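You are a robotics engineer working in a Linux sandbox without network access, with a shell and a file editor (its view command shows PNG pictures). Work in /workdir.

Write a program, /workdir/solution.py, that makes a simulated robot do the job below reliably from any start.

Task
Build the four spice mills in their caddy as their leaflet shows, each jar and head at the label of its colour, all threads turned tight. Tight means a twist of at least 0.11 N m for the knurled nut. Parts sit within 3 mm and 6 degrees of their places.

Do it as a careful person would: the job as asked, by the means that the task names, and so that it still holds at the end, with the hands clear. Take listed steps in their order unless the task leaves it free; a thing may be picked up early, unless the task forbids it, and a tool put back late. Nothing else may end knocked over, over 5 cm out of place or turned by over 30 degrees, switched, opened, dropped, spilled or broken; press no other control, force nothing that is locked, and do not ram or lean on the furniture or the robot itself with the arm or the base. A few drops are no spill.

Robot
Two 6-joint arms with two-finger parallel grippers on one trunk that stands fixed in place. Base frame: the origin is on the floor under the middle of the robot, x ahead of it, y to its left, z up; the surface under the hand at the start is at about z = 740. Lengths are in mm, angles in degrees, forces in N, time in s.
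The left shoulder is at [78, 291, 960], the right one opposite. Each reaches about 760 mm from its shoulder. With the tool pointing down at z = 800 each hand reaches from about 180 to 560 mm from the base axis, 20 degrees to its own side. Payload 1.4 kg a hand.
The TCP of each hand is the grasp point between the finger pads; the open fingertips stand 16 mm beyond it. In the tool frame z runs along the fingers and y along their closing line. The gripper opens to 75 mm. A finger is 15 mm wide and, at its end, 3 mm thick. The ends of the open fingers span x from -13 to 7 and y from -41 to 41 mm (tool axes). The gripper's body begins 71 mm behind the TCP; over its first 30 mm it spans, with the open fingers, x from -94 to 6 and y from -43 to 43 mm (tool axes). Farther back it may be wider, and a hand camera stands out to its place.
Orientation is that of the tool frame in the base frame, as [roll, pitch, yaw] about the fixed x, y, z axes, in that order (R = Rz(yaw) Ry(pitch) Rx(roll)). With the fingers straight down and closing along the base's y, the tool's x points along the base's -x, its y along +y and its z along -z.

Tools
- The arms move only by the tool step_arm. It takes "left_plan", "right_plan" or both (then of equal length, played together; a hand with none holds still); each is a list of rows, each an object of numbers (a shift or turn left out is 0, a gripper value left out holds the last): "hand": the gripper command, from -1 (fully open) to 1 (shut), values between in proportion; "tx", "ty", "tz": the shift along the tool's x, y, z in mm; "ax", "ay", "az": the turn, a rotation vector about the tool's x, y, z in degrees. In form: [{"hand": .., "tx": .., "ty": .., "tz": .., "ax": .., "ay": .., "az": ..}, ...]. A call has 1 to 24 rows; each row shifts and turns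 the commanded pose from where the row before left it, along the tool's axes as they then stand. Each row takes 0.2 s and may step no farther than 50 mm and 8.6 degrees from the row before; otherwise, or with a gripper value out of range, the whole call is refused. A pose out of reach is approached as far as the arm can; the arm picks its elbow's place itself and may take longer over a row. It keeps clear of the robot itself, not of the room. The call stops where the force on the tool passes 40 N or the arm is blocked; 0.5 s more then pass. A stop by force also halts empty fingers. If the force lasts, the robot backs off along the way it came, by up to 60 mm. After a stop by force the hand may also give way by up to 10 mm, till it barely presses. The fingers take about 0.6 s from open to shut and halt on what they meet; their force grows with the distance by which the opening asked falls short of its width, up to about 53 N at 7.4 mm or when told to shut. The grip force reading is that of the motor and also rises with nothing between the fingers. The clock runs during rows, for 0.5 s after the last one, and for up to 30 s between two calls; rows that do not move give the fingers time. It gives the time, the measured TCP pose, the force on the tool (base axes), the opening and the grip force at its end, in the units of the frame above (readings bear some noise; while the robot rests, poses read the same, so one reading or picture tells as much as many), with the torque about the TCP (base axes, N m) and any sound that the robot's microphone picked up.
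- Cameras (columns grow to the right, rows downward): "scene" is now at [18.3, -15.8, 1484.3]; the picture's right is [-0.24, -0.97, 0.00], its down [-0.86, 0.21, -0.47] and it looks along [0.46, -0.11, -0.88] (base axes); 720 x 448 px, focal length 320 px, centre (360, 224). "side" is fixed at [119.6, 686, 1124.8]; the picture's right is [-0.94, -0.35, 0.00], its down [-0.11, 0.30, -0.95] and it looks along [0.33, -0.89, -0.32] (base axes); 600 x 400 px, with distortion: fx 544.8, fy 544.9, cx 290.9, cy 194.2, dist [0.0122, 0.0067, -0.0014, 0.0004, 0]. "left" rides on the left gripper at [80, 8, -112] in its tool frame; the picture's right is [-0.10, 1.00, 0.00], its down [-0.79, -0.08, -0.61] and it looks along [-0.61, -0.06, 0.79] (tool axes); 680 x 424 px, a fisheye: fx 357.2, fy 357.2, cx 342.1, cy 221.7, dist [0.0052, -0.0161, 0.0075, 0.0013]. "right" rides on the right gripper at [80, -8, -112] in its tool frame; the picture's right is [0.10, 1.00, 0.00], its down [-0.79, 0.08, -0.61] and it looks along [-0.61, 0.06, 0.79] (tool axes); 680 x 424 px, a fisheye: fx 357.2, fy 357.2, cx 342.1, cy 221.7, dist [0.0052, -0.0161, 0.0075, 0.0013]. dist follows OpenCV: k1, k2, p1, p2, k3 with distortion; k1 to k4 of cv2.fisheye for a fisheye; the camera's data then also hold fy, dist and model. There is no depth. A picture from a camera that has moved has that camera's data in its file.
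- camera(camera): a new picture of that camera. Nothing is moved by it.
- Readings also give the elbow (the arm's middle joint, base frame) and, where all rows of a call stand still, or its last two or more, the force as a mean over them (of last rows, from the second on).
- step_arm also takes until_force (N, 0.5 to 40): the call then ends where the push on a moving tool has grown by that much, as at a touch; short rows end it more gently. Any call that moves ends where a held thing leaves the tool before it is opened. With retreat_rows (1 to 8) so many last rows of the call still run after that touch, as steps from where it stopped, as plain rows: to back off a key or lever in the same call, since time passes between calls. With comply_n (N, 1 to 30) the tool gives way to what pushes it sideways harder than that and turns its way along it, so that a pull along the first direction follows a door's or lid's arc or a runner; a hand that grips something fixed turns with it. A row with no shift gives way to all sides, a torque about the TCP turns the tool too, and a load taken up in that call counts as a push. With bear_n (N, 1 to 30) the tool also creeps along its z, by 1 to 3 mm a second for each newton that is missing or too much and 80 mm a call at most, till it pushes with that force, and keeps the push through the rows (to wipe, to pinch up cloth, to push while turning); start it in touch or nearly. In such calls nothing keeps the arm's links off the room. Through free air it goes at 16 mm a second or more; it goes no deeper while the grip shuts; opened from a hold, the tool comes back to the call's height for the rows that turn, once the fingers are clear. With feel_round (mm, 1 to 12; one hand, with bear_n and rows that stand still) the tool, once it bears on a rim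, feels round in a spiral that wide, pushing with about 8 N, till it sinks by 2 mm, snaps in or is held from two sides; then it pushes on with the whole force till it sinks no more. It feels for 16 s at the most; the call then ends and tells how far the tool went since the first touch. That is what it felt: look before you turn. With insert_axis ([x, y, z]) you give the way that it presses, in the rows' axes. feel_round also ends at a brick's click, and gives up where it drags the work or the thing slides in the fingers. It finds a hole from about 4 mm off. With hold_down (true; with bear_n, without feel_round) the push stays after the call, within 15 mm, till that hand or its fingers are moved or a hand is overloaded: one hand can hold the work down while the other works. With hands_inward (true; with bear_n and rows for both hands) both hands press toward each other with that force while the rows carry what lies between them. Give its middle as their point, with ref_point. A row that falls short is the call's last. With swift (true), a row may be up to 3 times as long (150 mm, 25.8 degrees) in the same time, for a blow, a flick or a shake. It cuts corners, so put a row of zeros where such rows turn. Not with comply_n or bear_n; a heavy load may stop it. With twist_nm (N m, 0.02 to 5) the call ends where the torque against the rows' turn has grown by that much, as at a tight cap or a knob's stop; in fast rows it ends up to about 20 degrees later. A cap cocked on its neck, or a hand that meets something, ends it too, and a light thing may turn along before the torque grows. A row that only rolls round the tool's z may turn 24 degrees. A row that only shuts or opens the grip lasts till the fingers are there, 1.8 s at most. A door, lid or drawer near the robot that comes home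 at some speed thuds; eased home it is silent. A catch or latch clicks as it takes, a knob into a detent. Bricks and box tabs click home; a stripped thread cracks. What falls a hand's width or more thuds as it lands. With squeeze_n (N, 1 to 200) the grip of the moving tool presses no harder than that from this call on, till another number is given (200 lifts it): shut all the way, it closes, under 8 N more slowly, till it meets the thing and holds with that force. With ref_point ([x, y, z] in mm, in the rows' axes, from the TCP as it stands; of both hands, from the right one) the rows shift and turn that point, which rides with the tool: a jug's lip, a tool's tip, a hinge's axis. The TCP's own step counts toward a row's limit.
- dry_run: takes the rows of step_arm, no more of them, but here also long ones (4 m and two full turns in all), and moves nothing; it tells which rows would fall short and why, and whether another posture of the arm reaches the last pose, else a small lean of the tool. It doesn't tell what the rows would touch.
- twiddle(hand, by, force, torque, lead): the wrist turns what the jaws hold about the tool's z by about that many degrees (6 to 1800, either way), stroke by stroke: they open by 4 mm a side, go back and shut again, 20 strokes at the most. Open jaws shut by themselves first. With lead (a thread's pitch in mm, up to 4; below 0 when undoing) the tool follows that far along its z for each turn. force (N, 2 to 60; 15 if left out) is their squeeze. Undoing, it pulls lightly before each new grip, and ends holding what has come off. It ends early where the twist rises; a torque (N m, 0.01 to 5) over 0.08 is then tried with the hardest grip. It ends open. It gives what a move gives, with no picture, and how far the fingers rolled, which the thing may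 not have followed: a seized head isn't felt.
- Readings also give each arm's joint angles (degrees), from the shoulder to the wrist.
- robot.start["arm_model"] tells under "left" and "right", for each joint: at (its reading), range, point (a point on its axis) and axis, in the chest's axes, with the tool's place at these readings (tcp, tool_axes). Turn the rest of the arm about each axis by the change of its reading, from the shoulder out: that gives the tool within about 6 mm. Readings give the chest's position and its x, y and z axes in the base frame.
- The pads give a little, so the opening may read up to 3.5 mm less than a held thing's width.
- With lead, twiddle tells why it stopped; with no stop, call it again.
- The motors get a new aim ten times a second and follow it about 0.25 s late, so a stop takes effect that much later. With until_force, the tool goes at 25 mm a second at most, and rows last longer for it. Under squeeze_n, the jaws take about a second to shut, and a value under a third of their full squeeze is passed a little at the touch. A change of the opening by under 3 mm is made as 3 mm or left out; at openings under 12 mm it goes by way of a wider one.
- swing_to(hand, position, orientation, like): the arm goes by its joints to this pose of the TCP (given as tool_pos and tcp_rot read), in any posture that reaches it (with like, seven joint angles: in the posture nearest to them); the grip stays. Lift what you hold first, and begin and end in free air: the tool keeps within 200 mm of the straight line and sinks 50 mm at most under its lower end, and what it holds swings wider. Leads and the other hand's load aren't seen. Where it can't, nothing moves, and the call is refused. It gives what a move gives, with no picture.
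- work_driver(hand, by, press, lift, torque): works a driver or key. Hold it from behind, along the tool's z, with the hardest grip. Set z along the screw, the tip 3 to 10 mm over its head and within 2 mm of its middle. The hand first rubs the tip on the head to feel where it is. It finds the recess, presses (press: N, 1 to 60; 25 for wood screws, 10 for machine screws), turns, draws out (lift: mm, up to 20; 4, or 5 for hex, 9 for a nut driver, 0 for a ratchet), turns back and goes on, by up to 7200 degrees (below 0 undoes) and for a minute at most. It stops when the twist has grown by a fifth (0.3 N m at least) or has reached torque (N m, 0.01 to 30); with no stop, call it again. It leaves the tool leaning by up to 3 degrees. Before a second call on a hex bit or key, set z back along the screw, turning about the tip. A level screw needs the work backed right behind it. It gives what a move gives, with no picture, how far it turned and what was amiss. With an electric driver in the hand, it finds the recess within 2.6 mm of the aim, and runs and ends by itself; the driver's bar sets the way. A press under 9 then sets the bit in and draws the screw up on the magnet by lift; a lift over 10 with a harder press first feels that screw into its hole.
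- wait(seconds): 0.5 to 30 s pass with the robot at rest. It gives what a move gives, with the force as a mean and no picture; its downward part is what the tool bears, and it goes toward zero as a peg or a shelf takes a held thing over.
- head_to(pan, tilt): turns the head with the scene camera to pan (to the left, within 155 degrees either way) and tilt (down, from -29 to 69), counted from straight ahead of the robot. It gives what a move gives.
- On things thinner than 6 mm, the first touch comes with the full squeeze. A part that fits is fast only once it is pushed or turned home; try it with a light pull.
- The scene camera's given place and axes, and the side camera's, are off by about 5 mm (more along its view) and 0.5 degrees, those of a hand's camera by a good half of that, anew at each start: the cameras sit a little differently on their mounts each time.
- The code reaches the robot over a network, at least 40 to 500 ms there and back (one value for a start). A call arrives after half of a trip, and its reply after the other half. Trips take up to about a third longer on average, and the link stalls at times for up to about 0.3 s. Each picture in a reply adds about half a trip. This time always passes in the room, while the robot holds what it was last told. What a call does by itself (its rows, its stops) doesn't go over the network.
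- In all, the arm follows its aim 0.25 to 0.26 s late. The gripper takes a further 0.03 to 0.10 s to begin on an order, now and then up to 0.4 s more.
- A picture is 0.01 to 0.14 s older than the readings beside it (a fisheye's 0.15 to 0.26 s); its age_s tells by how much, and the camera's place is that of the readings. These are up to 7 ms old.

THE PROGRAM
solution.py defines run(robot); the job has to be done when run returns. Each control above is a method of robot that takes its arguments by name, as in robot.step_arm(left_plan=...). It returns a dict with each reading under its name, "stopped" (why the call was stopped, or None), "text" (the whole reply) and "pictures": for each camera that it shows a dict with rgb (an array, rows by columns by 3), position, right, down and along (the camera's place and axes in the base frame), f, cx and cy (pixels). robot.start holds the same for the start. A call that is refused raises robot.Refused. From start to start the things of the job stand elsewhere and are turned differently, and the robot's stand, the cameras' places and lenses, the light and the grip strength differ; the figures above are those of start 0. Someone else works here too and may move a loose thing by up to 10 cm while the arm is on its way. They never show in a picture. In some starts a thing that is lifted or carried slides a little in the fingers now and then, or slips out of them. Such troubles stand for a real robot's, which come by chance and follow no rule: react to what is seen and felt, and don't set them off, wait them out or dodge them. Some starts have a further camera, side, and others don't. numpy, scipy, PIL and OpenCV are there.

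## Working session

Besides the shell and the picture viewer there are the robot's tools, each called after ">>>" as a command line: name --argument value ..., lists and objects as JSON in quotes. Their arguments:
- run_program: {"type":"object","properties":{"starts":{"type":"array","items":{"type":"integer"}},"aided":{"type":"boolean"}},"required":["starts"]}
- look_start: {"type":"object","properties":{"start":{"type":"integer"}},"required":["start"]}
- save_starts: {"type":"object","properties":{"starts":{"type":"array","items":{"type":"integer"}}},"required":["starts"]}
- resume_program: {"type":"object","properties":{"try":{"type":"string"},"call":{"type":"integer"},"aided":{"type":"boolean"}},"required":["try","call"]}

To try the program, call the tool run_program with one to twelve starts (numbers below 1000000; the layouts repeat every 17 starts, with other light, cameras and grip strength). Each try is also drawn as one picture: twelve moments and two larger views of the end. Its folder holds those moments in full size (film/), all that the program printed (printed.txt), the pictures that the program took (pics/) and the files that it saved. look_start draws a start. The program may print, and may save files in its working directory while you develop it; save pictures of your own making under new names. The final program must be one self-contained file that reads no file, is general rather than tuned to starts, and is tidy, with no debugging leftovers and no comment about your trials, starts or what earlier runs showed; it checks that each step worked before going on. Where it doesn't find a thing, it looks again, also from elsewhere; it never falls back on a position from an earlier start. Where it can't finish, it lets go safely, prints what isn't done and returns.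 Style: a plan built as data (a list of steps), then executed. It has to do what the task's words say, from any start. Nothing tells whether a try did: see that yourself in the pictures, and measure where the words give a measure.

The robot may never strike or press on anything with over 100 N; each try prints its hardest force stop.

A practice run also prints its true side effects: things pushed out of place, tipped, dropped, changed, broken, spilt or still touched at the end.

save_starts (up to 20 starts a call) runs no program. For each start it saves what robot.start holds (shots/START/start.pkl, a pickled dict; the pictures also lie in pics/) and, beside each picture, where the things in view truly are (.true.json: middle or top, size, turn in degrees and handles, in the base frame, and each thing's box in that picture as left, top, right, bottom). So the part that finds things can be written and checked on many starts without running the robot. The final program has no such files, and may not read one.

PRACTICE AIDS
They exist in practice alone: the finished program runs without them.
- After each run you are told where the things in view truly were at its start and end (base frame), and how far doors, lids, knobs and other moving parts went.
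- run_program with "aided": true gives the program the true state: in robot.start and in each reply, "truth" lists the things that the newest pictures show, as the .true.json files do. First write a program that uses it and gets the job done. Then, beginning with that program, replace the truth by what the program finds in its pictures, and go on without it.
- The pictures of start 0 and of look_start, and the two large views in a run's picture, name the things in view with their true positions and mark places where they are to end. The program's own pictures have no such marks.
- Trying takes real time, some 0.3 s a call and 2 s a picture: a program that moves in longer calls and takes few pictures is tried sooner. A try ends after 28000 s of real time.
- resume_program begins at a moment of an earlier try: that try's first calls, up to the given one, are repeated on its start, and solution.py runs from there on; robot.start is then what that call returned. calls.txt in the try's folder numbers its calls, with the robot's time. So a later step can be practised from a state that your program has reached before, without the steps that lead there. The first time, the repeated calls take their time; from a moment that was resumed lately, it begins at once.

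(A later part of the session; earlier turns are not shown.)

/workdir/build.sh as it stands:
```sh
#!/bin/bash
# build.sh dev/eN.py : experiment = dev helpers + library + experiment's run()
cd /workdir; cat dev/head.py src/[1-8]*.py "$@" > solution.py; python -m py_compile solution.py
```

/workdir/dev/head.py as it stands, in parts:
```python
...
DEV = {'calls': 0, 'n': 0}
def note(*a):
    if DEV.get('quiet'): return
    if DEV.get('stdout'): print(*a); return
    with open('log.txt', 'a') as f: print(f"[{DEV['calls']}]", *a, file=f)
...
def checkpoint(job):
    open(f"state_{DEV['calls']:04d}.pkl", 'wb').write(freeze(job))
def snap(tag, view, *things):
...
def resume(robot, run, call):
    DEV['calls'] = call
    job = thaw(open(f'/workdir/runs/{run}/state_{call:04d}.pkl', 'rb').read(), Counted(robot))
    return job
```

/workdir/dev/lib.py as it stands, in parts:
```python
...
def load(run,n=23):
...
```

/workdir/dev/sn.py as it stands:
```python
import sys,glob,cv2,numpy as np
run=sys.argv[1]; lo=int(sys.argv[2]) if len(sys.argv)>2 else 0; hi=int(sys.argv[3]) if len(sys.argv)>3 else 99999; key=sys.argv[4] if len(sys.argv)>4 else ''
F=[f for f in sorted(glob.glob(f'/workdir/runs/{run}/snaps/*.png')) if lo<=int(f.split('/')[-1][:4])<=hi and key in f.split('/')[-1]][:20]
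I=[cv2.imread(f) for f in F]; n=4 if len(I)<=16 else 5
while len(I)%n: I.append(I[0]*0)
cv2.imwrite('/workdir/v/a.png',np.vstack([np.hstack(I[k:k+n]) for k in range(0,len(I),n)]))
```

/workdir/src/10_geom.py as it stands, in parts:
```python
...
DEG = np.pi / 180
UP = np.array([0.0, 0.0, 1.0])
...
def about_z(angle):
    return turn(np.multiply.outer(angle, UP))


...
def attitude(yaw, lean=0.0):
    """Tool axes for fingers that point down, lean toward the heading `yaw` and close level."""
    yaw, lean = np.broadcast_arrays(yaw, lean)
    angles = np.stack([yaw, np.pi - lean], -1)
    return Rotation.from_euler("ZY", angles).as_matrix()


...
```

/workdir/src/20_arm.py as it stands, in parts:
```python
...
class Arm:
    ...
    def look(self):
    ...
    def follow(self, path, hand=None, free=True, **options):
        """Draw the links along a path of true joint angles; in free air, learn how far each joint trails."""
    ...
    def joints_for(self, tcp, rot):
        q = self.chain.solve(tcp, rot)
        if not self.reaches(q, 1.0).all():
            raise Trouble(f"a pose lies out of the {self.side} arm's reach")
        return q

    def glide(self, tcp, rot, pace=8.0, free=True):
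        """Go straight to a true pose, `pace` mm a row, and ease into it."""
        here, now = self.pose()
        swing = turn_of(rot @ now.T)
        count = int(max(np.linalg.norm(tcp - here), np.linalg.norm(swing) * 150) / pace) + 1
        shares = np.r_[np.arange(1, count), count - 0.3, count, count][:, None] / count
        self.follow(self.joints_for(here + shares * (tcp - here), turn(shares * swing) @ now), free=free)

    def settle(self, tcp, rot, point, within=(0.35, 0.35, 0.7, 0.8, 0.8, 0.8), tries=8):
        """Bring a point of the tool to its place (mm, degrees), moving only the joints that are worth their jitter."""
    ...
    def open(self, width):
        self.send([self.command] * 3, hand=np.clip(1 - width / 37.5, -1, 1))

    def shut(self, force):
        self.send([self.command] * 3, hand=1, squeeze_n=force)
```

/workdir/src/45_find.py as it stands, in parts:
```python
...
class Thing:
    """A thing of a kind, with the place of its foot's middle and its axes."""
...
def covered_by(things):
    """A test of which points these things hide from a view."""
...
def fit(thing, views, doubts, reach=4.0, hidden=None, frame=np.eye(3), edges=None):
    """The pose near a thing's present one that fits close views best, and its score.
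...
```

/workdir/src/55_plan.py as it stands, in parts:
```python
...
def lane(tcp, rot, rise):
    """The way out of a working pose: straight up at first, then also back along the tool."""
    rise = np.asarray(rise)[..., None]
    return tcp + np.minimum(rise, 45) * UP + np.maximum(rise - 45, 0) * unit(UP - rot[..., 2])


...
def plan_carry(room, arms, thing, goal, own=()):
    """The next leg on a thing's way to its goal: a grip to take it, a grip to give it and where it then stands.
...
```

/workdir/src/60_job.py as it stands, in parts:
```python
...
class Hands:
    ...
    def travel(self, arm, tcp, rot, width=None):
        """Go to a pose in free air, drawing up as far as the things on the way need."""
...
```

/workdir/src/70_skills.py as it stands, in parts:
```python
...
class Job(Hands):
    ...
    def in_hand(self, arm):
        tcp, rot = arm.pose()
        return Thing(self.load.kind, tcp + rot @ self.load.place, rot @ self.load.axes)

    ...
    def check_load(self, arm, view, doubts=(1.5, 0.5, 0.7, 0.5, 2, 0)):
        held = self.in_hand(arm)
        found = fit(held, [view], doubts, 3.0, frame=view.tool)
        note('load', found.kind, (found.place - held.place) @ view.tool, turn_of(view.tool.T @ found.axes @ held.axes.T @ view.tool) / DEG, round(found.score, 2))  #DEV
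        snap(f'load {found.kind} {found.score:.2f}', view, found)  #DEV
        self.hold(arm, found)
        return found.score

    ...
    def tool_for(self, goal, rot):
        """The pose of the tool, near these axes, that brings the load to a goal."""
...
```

>>> resume_program --try "012_start0" --call 119

```text
start 0: the program ran to its end; ended at 435 s after 117 calls; force stops 0; side effects: none; picture: runs/013_start0/film.png
truly, at the start (base frame, mm): sea salt mill jar middle [302.0, 121.0, 800.0], turned 19.0 degrees; grinding ring middle [317.0, -74.0, 748.0], turned 53.0 degrees; grinding cone middle [381.0, 158.0, 753.0], turned 89.0 degrees; blue mill head middle [507.0, -449.0, 755.0], turned 173.0 degrees; pink salt mill jar middle [440.0, 61.0, 800.0], turned 29.0 degrees; grinding ring middle [293.0, -205.0, 748.0], turned 17.0 degrees; grinding cone middle [387.0, -94.0, 753.0], turned -2.0 degrees; red mill head middle [327.0, -434.0, 755.0], turned -162.0 degrees; pepper mill jar middle [486.0, 155.0, 800.0], turned 94.0 degrees; grinding ring middle [366.0, -200.0, 748.0], turned -107.0 degrees; grinding cone middle [383.0, -154.0, 753.0], turned -85.0 degrees; black mill head middle [300.0, -509.0, 755.0], turned -161.0 degrees; dill seed mill jar middle [315.0, 30.0, 800.0], turned -5.0 degrees; grinding ring middle [351.0, -328.0, 748.0], turned 72.0 degrees; grinding cone middle [345.0, -263.0, 753.0], turned -92.0 degrees; green mill head middle [433.0, -404.0, 755.0], turned -177.0 degrees
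truly, at the end (base frame, mm): sea salt mill jar middle [302.0, 121.0, 800.0], turned 19.0 degrees; grinding ring middle [317.0, -74.0, 748.0], turned 53.0 degrees; grinding cone middle [381.0, 158.0, 753.0], turned 89.0 degrees; blue mill head middle [507.0, -449.0, 755.0], turned 173.0 degrees; pink salt mill jar middle [440.0, 61.0, 800.0], turned 29.0 degrees; grinding ring middle [293.0, -205.0, 748.0], turned 17.0 degrees; grinding cone middle [387.0, -94.0, 753.0], turned -2.0 degrees; red mill head middle [327.0, -434.0, 755.0], turned -162.0 degrees; pepper mill jar middle [486.0, 155.0, 800.0], turned 94.0 degrees; grinding ring middle [366.0, -200.0, 748.0], turned -107.0 degrees; grinding cone middle [383.0, -154.0, 753.0], turned -85.0 degrees; black mill head middle [300.0, -509.0, 755.0], turned -161.0 degrees; dill seed mill jar middle [476.0, -293.0, 812.0], turned -90.0 degrees; grinding ring middle [475.0, -293.0, 845.0], turned 34.0 degrees; grinding cone middle [475.0, -294.0, 850.0], turned -101.0 degrees; green mill head middle [475.0, -293.0, 850.0], turned -162.0 degrees
```

```bash
cd /workdir && cat runs/013_start0/log.txt; ls runs/013_start0/*.pkl; python dev/sn.py 013_start0 120 182
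```

```text
[121] spot ring [1.07 0.22 0.1 ] 0.0 1.93
[123] spot ring [ 0.21 -0.66  0.06] 0.0 1.59
[124] settle (0, array([-0.16,  0.01, -0.37, -0.  ,  0.  ,  0.  ]))
[125] spot ring [0.45 0.81 0.08] 0.0 1.5
[126] shut 29.4 13.3 [-1.09  0.78 -2.05]
[126] in hand [ 0.01 -0.83 23.12]
[127] load ring [0.17 0.42 0.23] [ 0.07 -0.69  0.  ] 1.34
[130] load ring [-0.18 -0.01  0.1 ] [ 0.07 -0.44  0.  ] 1.28
[132] load ring [-0.03  0.03 -0.01] [0.  0.5 0. ] 1.33
[132] jar [ 0.01 -0.18 -0.01] 1.0265121878580332
[133] at [ 1.47  1.87 51.51]
[134] load ring [0.06 0.08 0.11] [-0.   -0.26 -0.  ] 1.09
[134] jar [0.35 0.01 0.01] 1.0081700698672396
[135] at [-0.27  0.44 38.35]
[136] load ring [-0.03  0.02  0.05] [-0.   -0.06  0.  ] 1.2
[136] jar [ 0.28 -0.27  0.02] 0.8832120127256402
[136] at [-0.16  0.74 38.29]
[144] settle (8, array([-0.26,  0.55, -0.73,  0.  ,  0.01,  0.01]))
[145] down 33.2 [ 0.75 -0.96 34.56] F[-0.2  0.8  0.1] M[-0.06  0.06 -0.01] w29.4 
[146] down 29.200000000000003 [ 0.36  0.29 30.91] F[-0.1 -0.6  0.1] M[-0.04  0.05 -0.01] w29.4 
[147] down 22.200000000000003 [-0.29  0.31 23.63] F[-0.6  0.9  1.1] M[-0.03  0.03 -0.02] w29.4 
[148] down 8 [-0.12 -0.48  9.97] F[-0.6  0.1  0.8] M[-0.01  0.06  0.01] w29.4 
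[149] down 3 [-0.43  0.16  4.34] F[ 0.4 -0.8  1.2] M[0.03 0.06 0.04] w29.4 
[150] down 0 [0.91 0.04 1.66] F[-1.  -0.2  1.6] M[0.05 0.03 0.03] w29.4 
[151] down -2 [ 1.03  0.13 -1.06] F[-0.1  0.1  1.5] M[0.02 0.04 0.02] w29.4 
[152] down -4 [ 0.65  0.23 -1.86] F[-3.7 -0.1 -0.2] M[ 0.11 -0.05  0.03] w29.4 
[153] down -6 [ 0.94  0.32 -1.68] F[0.9 0.  3.4] M[0.06 0.01 0.03] w29.4 
[154] down -8 [ 1.05  0.43 -1.89] F[-0.1  0.   6.5] M[ 0.02  0.08 -0.05] w29.4 
[156] open [-0.45  0.05 -7.19] F[-1.   0.5  1.5] M[0.01 0.07 0.  ] w39.5 
[158] after [ 0.05 -0.71 85.67] 1.2407769990277844
[162] spot cone [1.34 0.62 0.04] 0.0 1.38
[164] spot cone [-0.77 -0.02  0.  ] 0.0 1.68
[165] settle (0, array([ 0.43,  0.07, -0.25, -0.  , -0.  , -0.  ]))
[166] spot cone [ 0.27  0.32 -0.04] 0.0 1.59
[167] shut 14.3 8.8 [-1.28 -0.66 -1.64]
[167] in hand [ 0.78  0.95 33.05]
[168] load cone [-0.22  0.43  0.05] [ 0.11 -0.33 -0.  ] 1.68
[171] load cone [-0.24  0.15 -0.04] [-0.02 -0.35  0.  ] 1.92
[173] load cone [ 0.13 -0.03  0.14] [-0.01  0.17  0.  ] 1.79
[173] jar [-0.08  0.01 -0.02] 0.8900502433343958
[174] at [ 2.08  0.28 52.38]
[175] load cone [0.   0.01 0.05] [-0.02  0.11 -0.  ] 1.54
[175] jar [ 0.04 -0.17  0.  ] 0.9483335981770129
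[176] at [-0.1  -0.14 37.73]
[177] load cone [-0.05  0.03  0.04] [-0.05 -0.08  0.  ] 1.43
[177] jar [ 0.19 -0.04 -0.01] 1.0191729380252965
[177] at [-0.2  -0.24 37.7 ]
[180] settle (3, array([ 0.04,  0.27,  0.69, -0.  ,  0.  , -0.  ]))
[181] down 32.5 [-1.01 -0.26 34.11] F[-0.4 -0.2  0.8] M[0.03 0.02 0.06] w14.3 
[182] down 28.5 [ 0.95 -0.15 31.9 ] F[ 0.1 -0.4  1. ] M[0.06 0.04 0.07] w14.3 
[183] down 21.5 [ 0.94  0.12 23.88] F[-0.6 -0.2  1.5] M[0.03 0.06 0.01] w14.3 
[184] down 8 [ 1.41  0.19 10.97] F[0.6 0.  1.4] M[0.02 0.03 0.05] w14.3 
[185] down 3 [1.27 0.6  6.28] F[-0.4  0.3  1.5] M[0.01 0.03 0.07] w14.3 
[186] down 0 [0.66 0.08 1.73] F[ 0.7 -0.6  1.4] M[ 0.02  0.   -0.02] w14.3 
[187] down -2 [ 0.37 -0.47 -2.23] F[-1.1 -0.4  1.9] M[-0.02  0.02  0.04] w14.3 
[188] down -4 [ 0.44 -0.47 -2.26] F[-1.7  0.4  4.2] M[0.06 0.02 0.04] w14.3 
[189] down -6 [ 0.58 -0.42 -2.34] F[-1.  -0.1  5.6] M[0.02 0.05 0.01] w14.3 
[190] down -8 [ 0.75  0.13 -2.51] F[ 1.3 -0.4  7. ] M[-0.02  0.03  0.01] w14.3 
[192] open [ 0.45 -0.28 -2.91] F[ 0.5 -0.8  5.2] M[0.02 0.06 0.04] w26.0 
[194] after [ 0.35 -0.17 87.59] 0.8806893146741182
[198] spot green head [-0.13  0.03 -0.11] 0.0 1.8
[200] spot green head [ 0.02  0.06 -0.16] 0.0 1.58
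[201] settle (0, array([ 0.12, -0.03, -0.13, -0.  ,  0.  ,  0.  ]))
[202] spot green head [-0.38 -0.01 -0.11] 0.0 1.29
[203] shut 44.7 14.4 [-0.47 -0.31 -0.68]
[203] in hand [ 1.51  0.34 26.23]
[204] load head [-0.41  0.25  0.32] [0.05 2.21 0.  ] 1.54
[207] load head [-0.46  0.14  0.7 ] [ 0.13 -0.04  0.  ] 1.76
[209] load head [-0.13  0.02  0.28] [-0.    0.05  0.  ] 1.81
[209] jar [-0.37  0.3  -0.04] 0.913172630883415
[210] at [-0.02  1.91 40.33]
[211] load head [-0.14  0.02  0.15] [-0.01 -0.02  0.  ] 1.7
[211] jar [ 0.01  0.12 -0.01] 0.9951359900730381
[212] at [ 0.97  0.05 33.04]
[213] load head [-0.01 -0.01  0.13] [0.02 0.04 0.  ] 1.74
[213] jar [ 0.01 -0.06 -0.01] 0.9513307354526097
[213] at [ 1.01  0.23 32.92]
[218] settle (5, array([ 0.11, -0.11, -0.44, -0.01, -0.  , -0.  ]))
[219] down 25.5 [ 0.69 -0.54 26.69] F[ 3.3 -0.8  1. ] M[0.03 0.06 0.04] w44.7 
[220] down 21.5 [ 0.05 -0.45 21.74] F[ 0.3 -0.7  0.7] M[0.   0.07 0.02] w44.7 
[221] down 14.5 [-0.52 -0.16 13.93] F[-0.1 -0.5  1.3] M[0.01 0.04 0.04] w44.7 
[222] down 8 [ 0.08 -1.11  7.4 ] F[-0.1 -0.7  2. ] M[ 0.04  0.07 -0.02] w44.7 
[223] down 3 [-0.01 -0.05  4.97] F[-0.7 -0.1  0.3] M[-0.01  0.04 -0.03] w44.7 
[224] down 0 [0.21 0.3  0.12] F[0.2 0.  1.5] M[-0.03  0.05 -0.02] w44.7 
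[225] down -2 [ 0.16  0.29 -2.78] F[0.1 0.2 1.2] M[-0.03  0.08 -0.01] w44.7 
[226] down -4 [ 0.6   0.41 -3.45] F[-1.  -0.2  0.3] M[-0.02  0.05 -0.03] w44.7 
[227] down -6 [ 1.1   0.23 -4.16] F[-0.3  1.1  1.4] M[-0.02  0.05 -0.04] w44.7 
[228] down -8 [ 1.59  0.31 -7.58] F[0.7 0.6 1.3] M[0.01 0.05 0.01] w44.7 
[229] down -10 [  1.54  -0.13 -10.73] F[ 0.2 -0.5  0.6] M[-0.02  0.   -0.02] w44.7 
[230] down -12 [  1.82   0.16 -11.15] F[0.7 0.3 3.5] M[ 0.05  0.01 -0.04] w44.7 
[232] open [ -0.54  -0.04 -12.84] F[-0.5 -0.4  0.5] M[ 0.01 -0.05 -0.01] w55.9 
[234] after [ 0.13 -0.39 84.98] 1.162915352655183
runs/013_start0/state_0131.pkl
runs/013_start0/state_0144.pkl
runs/013_start0/state_0160.pkl
runs/013_start0/state_0172.pkl
runs/013_start0/state_0180.pkl
runs/013_start0/state_0196.pkl
runs/013_start0/state_0208.pkl
runs/013_start0/state_0218.pkl
runs/013_start0/state_0236.pkl
```

View /workdir/v/a.png

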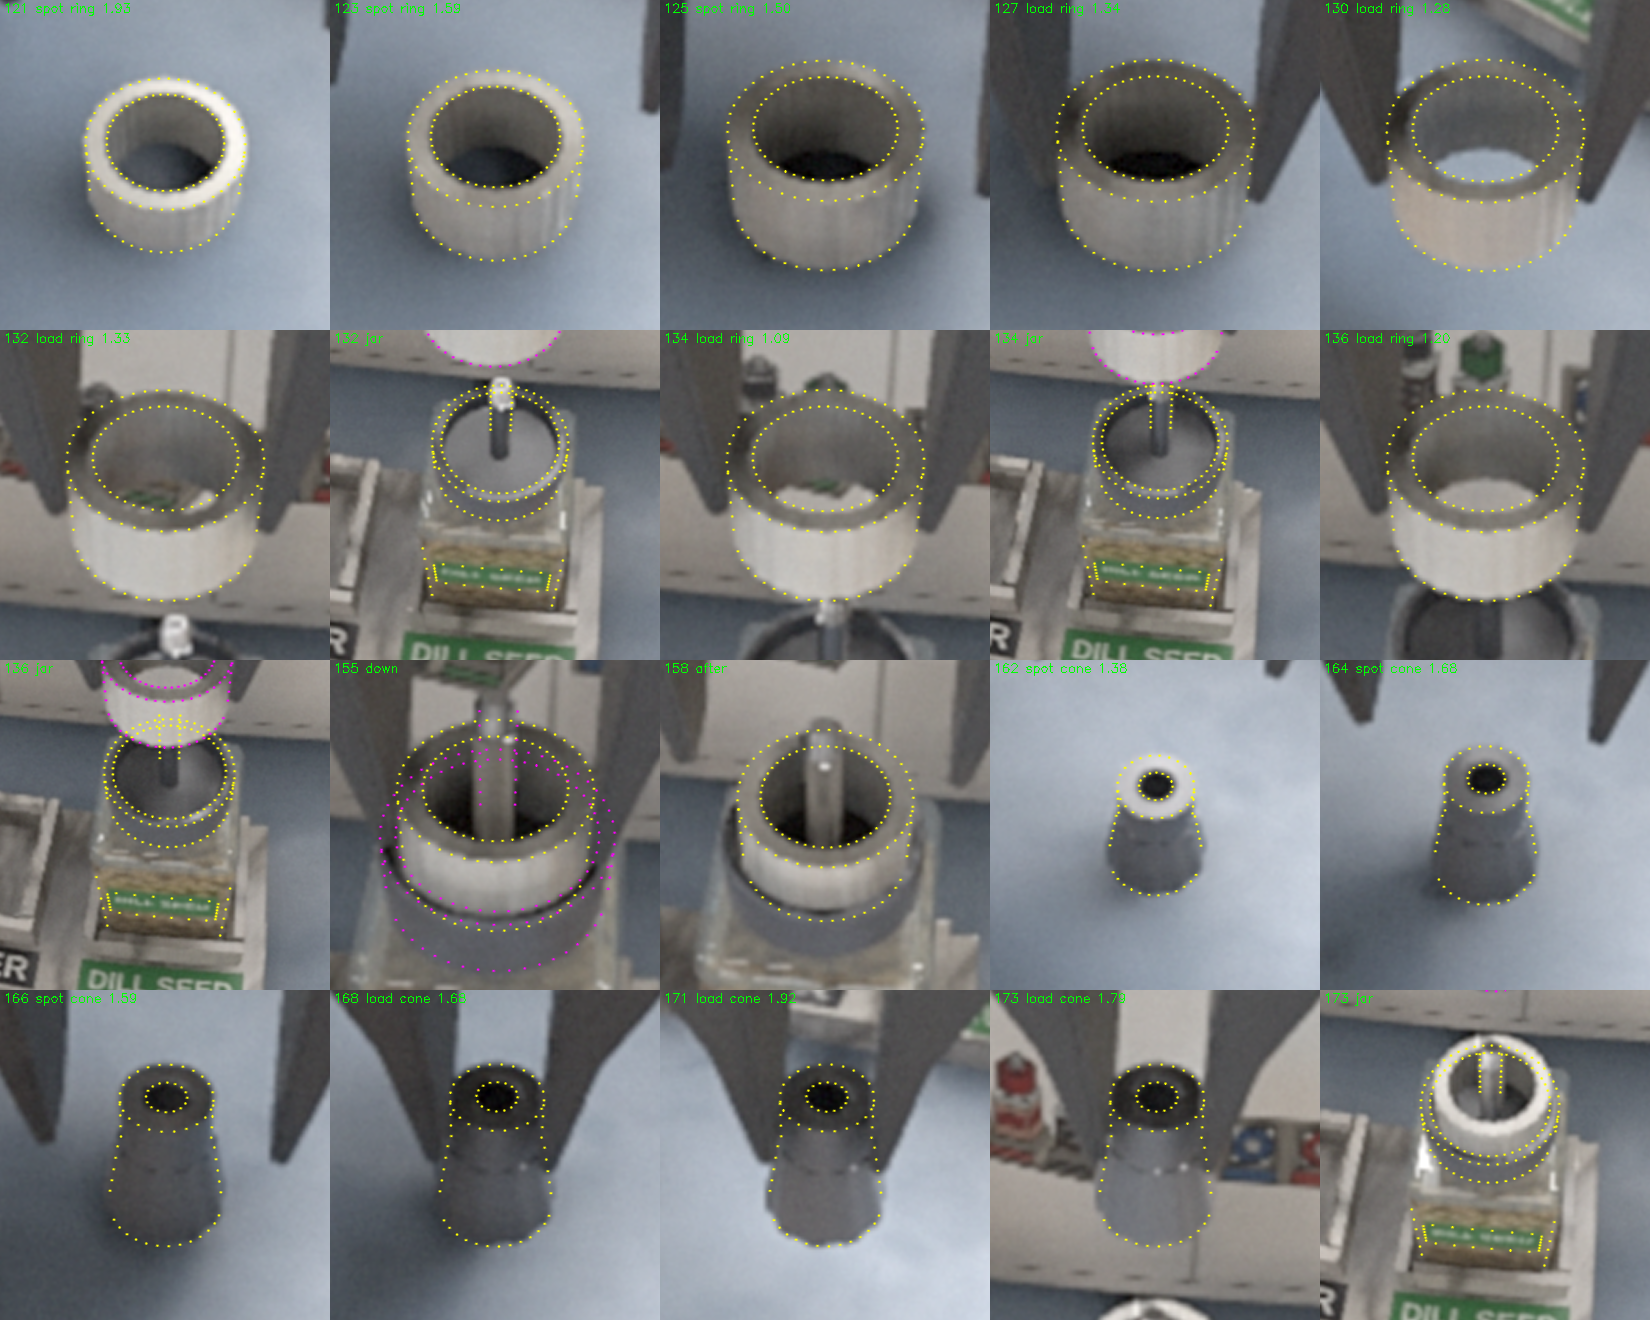

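```bash
cd /workdir
python dev/sn.py 013_start0 191 236
```

```text
(no output)
```

View /workdir/v/a.png

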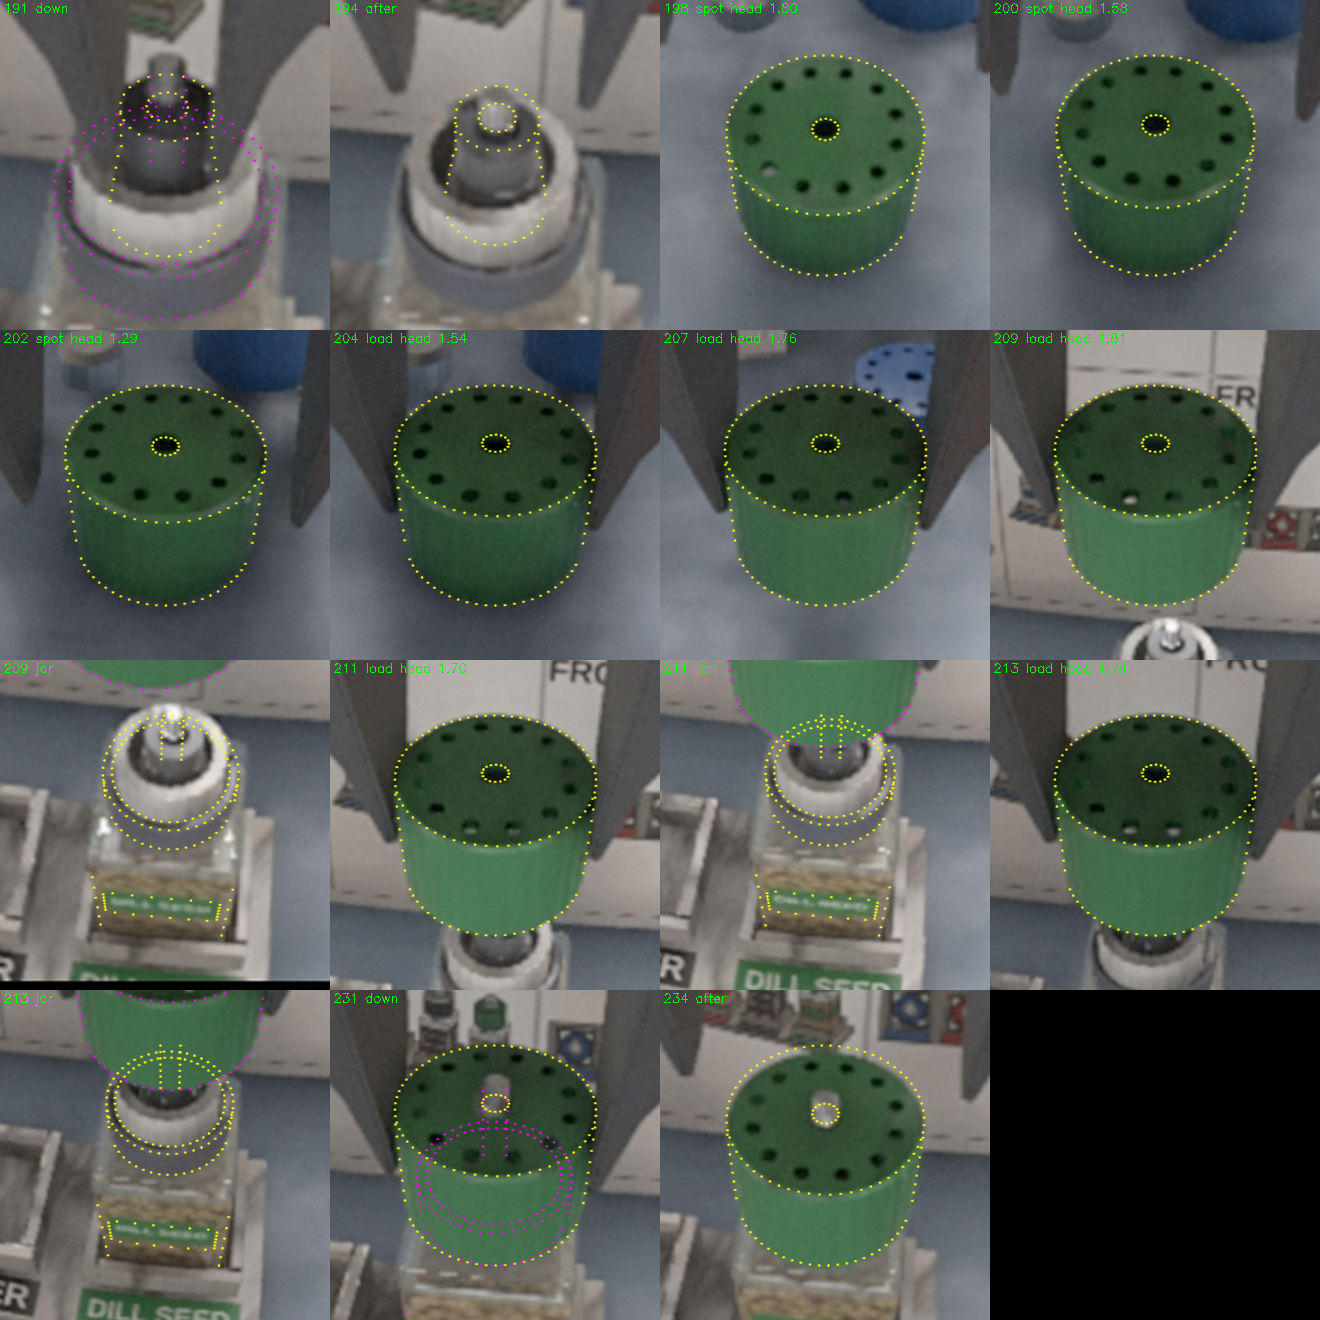

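```bash
cd /workdir && sed -i 's/^SEATS = .*/SEATS = {"jar": 12.0, "ring": 85.0, "cone": 85.0, "head": 83.0, "nut": 113.0}/' src/70_skills.py && cat > dev/e10.py <<'E'
def state_line(arm):
    r = arm.reply; s = arm.side
    extra = {k: v for k, v in r.items() if 'sound' in k or 'hear' in k}
    return f"F{np.array(r[s + '_ft_force'])} M{np.array(r[s + '_moment'])} w{arm.width} lag{(arm.command - arm.q) / DEG} {extra or ''}"
def run(robot):
    job = resume(robot, '013_start0', 236)
    room, arms, caddy = job.room, list(job.arms.values()), job.caddy
    jar = [t for t in room.things if t.kind == 'jar' and t.colour == 'green'][0]
    own = [t for t in room.things if t.kind != 'caddy' and np.hypot(*(t.place - jar.place)[:2]) < 10]
    head = [t for t in own if t.kind == 'head'][0]; head.place = jar.place + 83 * UP
    part = min([t for t in room.things if t.kind == 'nut'], key=lambda t: np.linalg.norm(t.place - jar.place))
    goal = Thing('nut', jar.place + 113 * UP)
    take, give, end = plan_carry(room, arms, part, goal, own)
    job.take(part, take)
    arm = give.arm
    lean = np.arcsin(-give.rot[2, 0])
    tcp, rot = job.tool_for(goal, attitude(60 * DEG, lean))
    job.travel(arm, lane(tcp, rot, 45), rot)
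    checkpoint(job)
    for rise in (22, 11, 10):
        view = arm.look()
        job.check_load(arm, view, (.5, .3, .5, .3, 1, 0))
        found = fit(head, [view], (1, 1, .4, 0, 0, 0), 3, covered_by([job.in_hand(arm)]))
        note('head', found.place - head.place, found.score); snap('head', view, found, job.in_hand(arm))
        goal.place = found.place + 30 * UP
        tcp, rot = job.tool_for(goal, rot)
        if rise > 10: arm.glide(tcp + rise * UP, rot, 4)
        note('at', job.in_hand(arm).place - goal.place)
    arm.settle(tcp + rise * UP, rot, job.load.place); note('settle', DEV['settle'][-1])
    checkpoint(job)
    for rise in [7, 5, 3, 1, -1, -3]:
        arm.glide(tcp + rise * UP, rot, 1.0, free=False)
        at = job.in_hand(arm).place - goal.place
        note('down', rise, at, state_line(arm))
        if at[2] - rise > 3.5: break
    view = arm.look(); snap('down', view, job.in_hand(arm), found)
    job.goal = goal; job.rot = rot
    checkpoint(job)
    for k in range(6):
        rots = about_z(-(20 * k + np.array([5, 10, 15, 20, 20])) * DEG) @ rot
        arm.follow(arm.joints_for(goal.place + rise * UP - rots @ job.load.place, rots), free=False)
        held = job.in_hand(arm)
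        note('turn', round(held.yaw / DEG, 1), held.place - goal.place, state_line(arm))
    note(arm.reply['text'])
    view = arm.look(); snap('turned', view, job.in_hand(arm), found)
    checkpoint(job)
E
./build.sh dev/e10.py
```

```text
(no output)
```

>>> resume_program --try "013_start0" --call 236

```text
start 0: the program ran to its end; ended at 496 s after 45 calls; force stops 0; side effects: sm nut2 is still touched; picture: runs/014_start0/film.png
truly, at the start (base frame, mm): sea salt mill jar middle [302.0, 121.0, 800.0], turned 19.0 degrees; grinding ring middle [317.0, -74.0, 748.0], turned 53.0 degrees; grinding cone middle [381.0, 158.0, 753.0], turned 89.0 degrees; blue mill head middle [507.0, -449.0, 755.0], turned 173.0 degrees; pink salt mill jar middle [440.0, 61.0, 800.0], turned 29.0 degrees; grinding ring middle [293.0, -205.0, 748.0], turned 17.0 degrees; grinding cone middle [387.0, -94.0, 753.0], turned -2.0 degrees; red mill head middle [327.0, -434.0, 755.0], turned -162.0 degrees; pepper mill jar middle [486.0, 155.0, 800.0], turned 94.0 degrees; grinding ring middle [366.0, -200.0, 748.0], turned -107.0 degrees; grinding cone middle [383.0, -154.0, 753.0], turned -85.0 degrees; black mill head middle [300.0, -509.0, 755.0], turned -161.0 degrees; dill seed mill jar middle [315.0, 30.0, 800.0], turned -5.0 degrees; grinding ring middle [351.0, -328.0, 748.0], turned 72.0 degrees; grinding cone middle [345.0, -263.0, 753.0], turned -92.0 degrees; green mill head middle [433.0, -404.0, 755.0], turned -177.0 degrees
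truly, at the end (base frame, mm): sea salt mill jar middle [302.0, 121.0, 800.0], turned 19.0 degrees; grinding ring middle [317.0, -74.0, 748.0], turned 53.0 degrees; grinding cone middle [381.0, 158.0, 753.0], turned 89.0 degrees; blue mill head middle [465.0, -486.0, 755.0], turned 174.0 degrees; pink salt mill jar middle [440.0, 61.0, 800.0], turned 29.0 degrees; grinding ring middle [293.0, -205.0, 748.0], turned 17.0 degrees; grinding cone middle [387.0, -94.0, 753.0], turned -2.0 degrees; red mill head middle [327.0, -434.0, 755.0], turned -162.0 degrees; pepper mill jar middle [486.0, 155.0, 800.0], turned 94.0 degrees; grinding ring middle [366.0, -200.0, 748.0], turned -107.0 degrees; grinding cone middle [383.0, -154.0, 753.0], turned -85.0 degrees; black mill head middle [300.0, -509.0, 755.0], turned -161.0 degrees; dill seed mill jar middle [476.0, -294.0, 812.0], turned -90.0 degrees; grinding ring middle [476.0, -294.0, 845.0], turned 34.0 degrees; grinding cone middle [476.0, -294.0, 850.0], turned -101.0 degrees; green mill head middle [476.0, -294.0, 850.0], turned -162.0 degrees
```

```bash
cd /workdir && cat runs/014_start0/log.txt; ls runs/014_start0/*.pkl; python dev/sn.py 014_start0
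```

```text
[238] spot nut [-0.1   0.03  0.  ] 0.0 1.18
[240] spot nut [0.29 0.08 0.  ] 0.0 1.52
[249] settle (8, array([-0.1 , -0.18,  0.29,  0.  ,  0.02, -0.  ]))
[250] spot nut [ 0.42 -0.46  0.03] 0.0 1.4
[251] shut 21.0 14.3 [ 0.24  0.11 -0.49]
[251] in hand [ 0.33 -0.71 17.96]
[252] load nut [-0.21  0.22  0.1 ] [-0.02 -1.17  0.  ] 1.74
[255] load nut [0.07 0.01 0.2 ] [-0.03  0.08  0.  ] 1.39
[257] load nut [-0.05  0.1   0.02] [-0.   -0.02  0.  ] 1.19
[257] head [ 0.17  0.24 -0.03] 1.0694960916043017
[258] at [ 0.01  0.48 20.56]
[259] load nut [-0.13  0.03 -0.01] [-0.   -0.17  0.  ] 1.32
[259] head [-0.14 -1.39 -0.11] 1.119271881318525
[260] at [ 0.27  0.64 10.88]
[261] load nut [-0.08  0.    0.  ] [-0.01 -0.21  0.  ] 1.5
[261] head [ 0.52 -0.08 -0.01] 1.1388126794094282
[261] at [-0.35 -0.6  10.78]
[269] settle (8, array([-0.09, -0.41, -0.14, -0.02, -0.01, -0.01]))
[270] down 7 [0.37 0.07 8.49] F[ 4.  -0.4  0.5] M[ 0.03  0.05 -0.01] w21.0 lag[ 0.27 -2.18  0.64 -1.01  0.71  0.77] 
[271] down 5 [-0.08  0.25  6.03] F[ 0.1 -0.6  2.6] M[0.03 0.1  0.03] w21.0 lag[ 0.21  1.6   0.41 -0.82 -1.24  0.51] 
[272] down 3 [0.09 0.01 5.77] F[-0.3  0.8  3.8] M[ 0.05  0.1  -0.01] w21.0 lag[-0.52  1.62  0.78 -1.23 -1.21 -0.82] 
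[273] down 1 [ 0.3  -0.57  5.68] F[ 0.7 -0.6  4.7] M[0.03 0.13 0.01] w21.0 lag[-0.43  1.68  1.12 -1.63 -1.18 -0.71] 
[275] turn 40.5 [ 0.12 -1.01  5.59] F[-0.2 -0.9  3.5] M[0.04 0.07 0.05] w21.0 lag[-0.51  1.77  1.01 -1.64  0.49  1.23] 
[276] turn 20.4 [ 0.17 -0.82  5.18] F[-0.2  0.8  4.2] M[0.02 0.06 0.05] w21.0 lag[-0.5   1.81  0.89 -1.42  0.56  1.13] 
[277] turn 0.3 [-0.07 -0.83  5.05] F[-2.4  0.1  1.2] M[0.03 0.06 0.06] w21.0 lag[-0.57  1.85 -1.02 -1.37  0.4   0.99] 
[278] turn -19.4 [ 0.16 -0.54  4.92] F[-1.9 -0.3  3.2] M[-0.01 -0.02  0.05] w21.0 lag[-0.47  1.89 -1.14  1.37  0.73  1.25] 
[279] turn -39.6 [ 0.29 -0.45  4.81] F[-3.8  0.1  2.6] M[ 0.05 -0.05  0.05] w21.0 lag[-0.53  1.93 -1.24  1.48  0.58  1.07] 
[280] turn -59.6 [ 0.39 -0.47  4.77] F[-3.5  0.5  2.3] M[ 0.   -0.02  0.02] w21.0 lag[-0.54  1.84 -1.07  1.39  0.52  1.07] 
[280] time: 495.9
left_tool_pos: [225.3, 477.3, 1023.6]
left_tcp_rot: [176.5, -0.4, -168.3]
left_ft_force: [0.1, -0.2, -0.3]
left_moment: [0.01, -0.01, 0.02]
left_grip_width: 75.0
left_grasp_force: 0.2
left_joint angles: [-39.8, 1.0, 0.0, 93.7, 83.9, 93.2, -28.2]
left_elbow: [79.0, 316.0, 1224.0]
right_tool_pos: [472.7, -291.7, 890.8]
right_tcp_rot: [179.5, 13.0, 122.5]
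right_ft_force: [-3.5, 0.5, 2.3]
right_moment: [0.0, -0.02, 0.02]
right_grip_width: 21.0
right_grasp_force: 14.6
right_joint angles: [0.4, 31.4, 0.0, 83.7, 57.6, 100.7, 57.2]
right_elbow: [216.9, -298.9, 1185.1]
right joints allow a turn about the tool's z of: [60.0, -180.0]
chest position: [0.1, 0.2, 960.0]
chest axes: [[1.0, 0.0, 0.0], [0.0, 1.0, 0.0], [0.0, 0.0, 1.0]]
head pan, tilt: [-13.9, 61.9]
runs/014_start0/state_0256.pkl
runs/014_start0/state_0269.pkl
runs/014_start0/state_0274.pkl
runs/014_start0/state_0281.pkl
```

View /workdir/v/a.png

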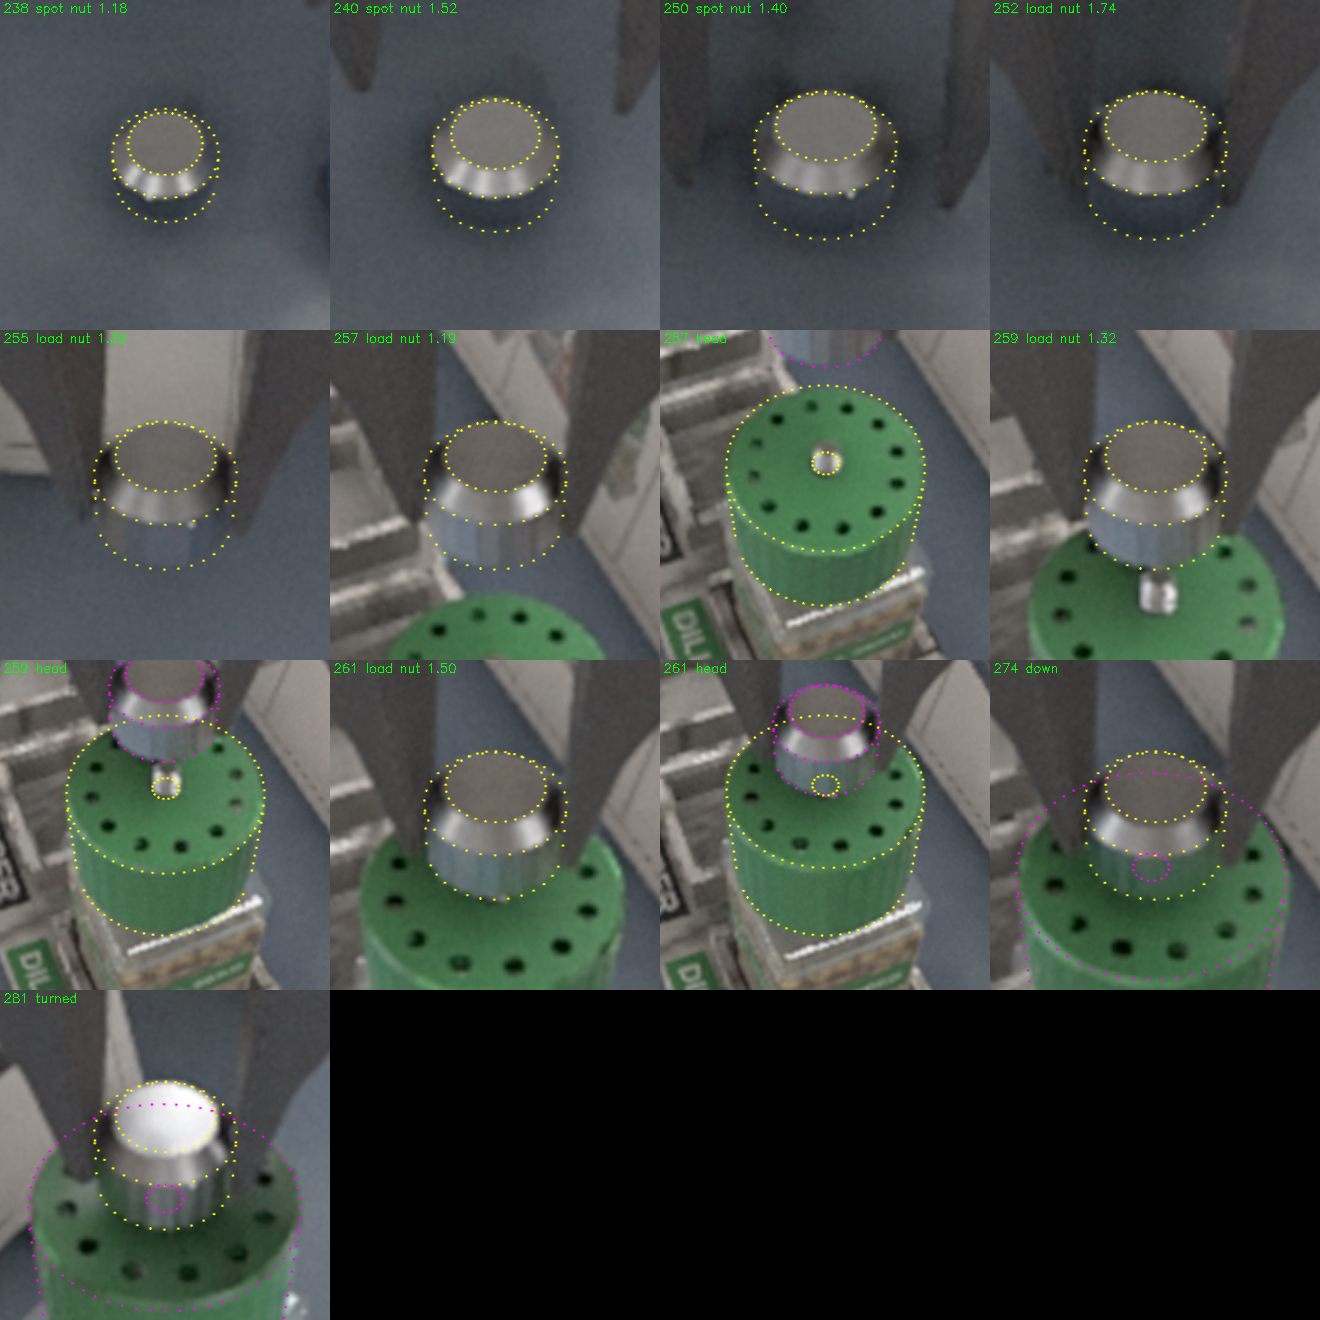

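```bash
cd /workdir
cat > dev/e11.py <<'E'
def state_line(arm):
    r = arm.reply; s = arm.side
    extra = [k + str(v) for k, v in r.items() if not (k.startswith(('left', 'right', 'chest', 'head')) or k in ('time', 'text', 'pictures', 'stopped'))]
    return f"F{np.array(r[s + '_ft_force'])} M{np.array(r[s + '_moment'])} w{arm.width} lag{(arm.command - arm.q) / DEG} {extra or ''}"
def run(robot):
    job = resume(robot, '014_start0', 281)
    arm = job.arms['right']; goal = job.goal; rot = job.rot; nut = job.in_hand(arm)
    head = Thing('head', goal.place - 30 * UP)
    height = nut.place[2] - goal.place[2]
    def arc(a, b, rise, step=7):
        rots = about_z(np.r_[np.linspace(a, b, int(abs(a - b) / step) + 2)[1:], b] * DEG) @ rot
        return arm.joints_for(goal.place + rise * UP - rots @ job.load.place, rots)
    for stroke in range(14):
        arm.open(34)
        arm.follow(arc(-120, 0, height + 1.0))
        view = arm.look()
        h = fit(head, [view], (1, 1, .3, 0, 0, 0), 2, covered_by([Thing('nut', goal.place + height * UP)]))
        n = fit(Thing('nut', h.place + (30 + height) * UP), [view], (.1, .1, 1, 0, 0, 0), 2)
        snap('open', view, n, h)
        height = n.place[2] - h.place[2] - 30
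        goal.place[:2] = h.place[:2]
        arm.settle(goal.place + (height + .7) * UP - rot @ job.load.place, rot, job.load.place, (.7, .7, .7, 1.5, 1.5, 1.5), 3)
        arm.shut(15)
        note('stroke', stroke, 'height', round(height, 2), h.place - head.place, round(h.score, 2), round(n.score, 2), job.in_hand(arm).place - goal.place, state_line(arm))
        checkpoint(job)
        for a in (0, -40, -80):
            arm.follow(arc(a, a - 40, height - 1.5), free=False)
            held = job.in_hand(arm)
            note('   ', round(held.yaw / DEG, 1), held.place - goal.place, state_line(arm))
        if arm.reply['right_moment'][2] > .2: break
    arm.open(34)
    checkpoint(job)
E
./build.sh dev/e11.py
```

```text
(no output)
```

>>> resume_program --try "014_start0" --call 281

```text
start 0: the program ran to its end; ended at 744 s after 134 calls; force stops 0; side effects: none; picture: runs/015_start0/film.png
truly, at the start (base frame, mm): sea salt mill jar middle [302.0, 121.0, 800.0], turned 19.0 degrees; grinding ring middle [317.0, -74.0, 748.0], turned 53.0 degrees; grinding cone middle [381.0, 158.0, 753.0], turned 89.0 degrees; blue mill head middle [507.0, -449.0, 755.0], turned 173.0 degrees; pink salt mill jar middle [440.0, 61.0, 800.0], turned 29.0 degrees; grinding ring middle [293.0, -205.0, 748.0], turned 17.0 degrees; grinding cone middle [387.0, -94.0, 753.0], turned -2.0 degrees; red mill head middle [327.0, -434.0, 755.0], turned -162.0 degrees; pepper mill jar middle [486.0, 155.0, 800.0], turned 94.0 degrees; grinding ring middle [366.0, -200.0, 748.0], turned -107.0 degrees; grinding cone middle [383.0, -154.0, 753.0], turned -85.0 degrees; black mill head middle [300.0, -509.0, 755.0], turned -161.0 degrees; dill seed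 mill jar middle [315.0, 30.0, 800.0], turned -5.0 degrees; grinding ring middle [351.0, -328.0, 748.0], turned 72.0 degrees; grinding cone middle [345.0, -263.0, 753.0], turned -92.0 degrees; green mill head middle [433.0, -404.0, 755.0], turned -177.0 degrees
truly, at the end (base frame, mm): sea salt mill jar middle [302.0, 121.0, 800.0], turned 19.0 degrees; grinding ring middle [317.0, -74.0, 748.0], turned 53.0 degrees; grinding cone middle [381.0, 158.0, 753.0], turned 89.0 degrees; blue mill head middle [465.0, -486.0, 755.0], turned 174.0 degrees; pink salt mill jar middle [440.0, 61.0, 800.0], turned 29.0 degrees; grinding ring middle [293.0, -205.0, 748.0], turned 17.0 degrees; grinding cone middle [387.0, -94.0, 753.0], turned -2.0 degrees; red mill head middle [327.0, -434.0, 755.0], turned -162.0 degrees; pepper mill jar middle [486.0, 155.0, 800.0], turned 94.0 degrees; grinding ring middle [366.0, -200.0, 748.0], turned -107.0 degrees; grinding cone middle [383.0, -154.0, 753.0], turned -85.0 degrees; black mill head middle [300.0, -509.0, 755.0], turned -161.0 degrees; dill seed mill jar middle [475.0, -294.0, 812.0], turned -92.0 degrees; green mill head middle [475.0, -294.0, 850.0], turned -164.0 degrees; knurled nut middle [267.0, -281.0, 746.0], turned 119.0 degrees; knurled nut middle [475.0, -294.0, 872.0], turned -113.0 degrees
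```

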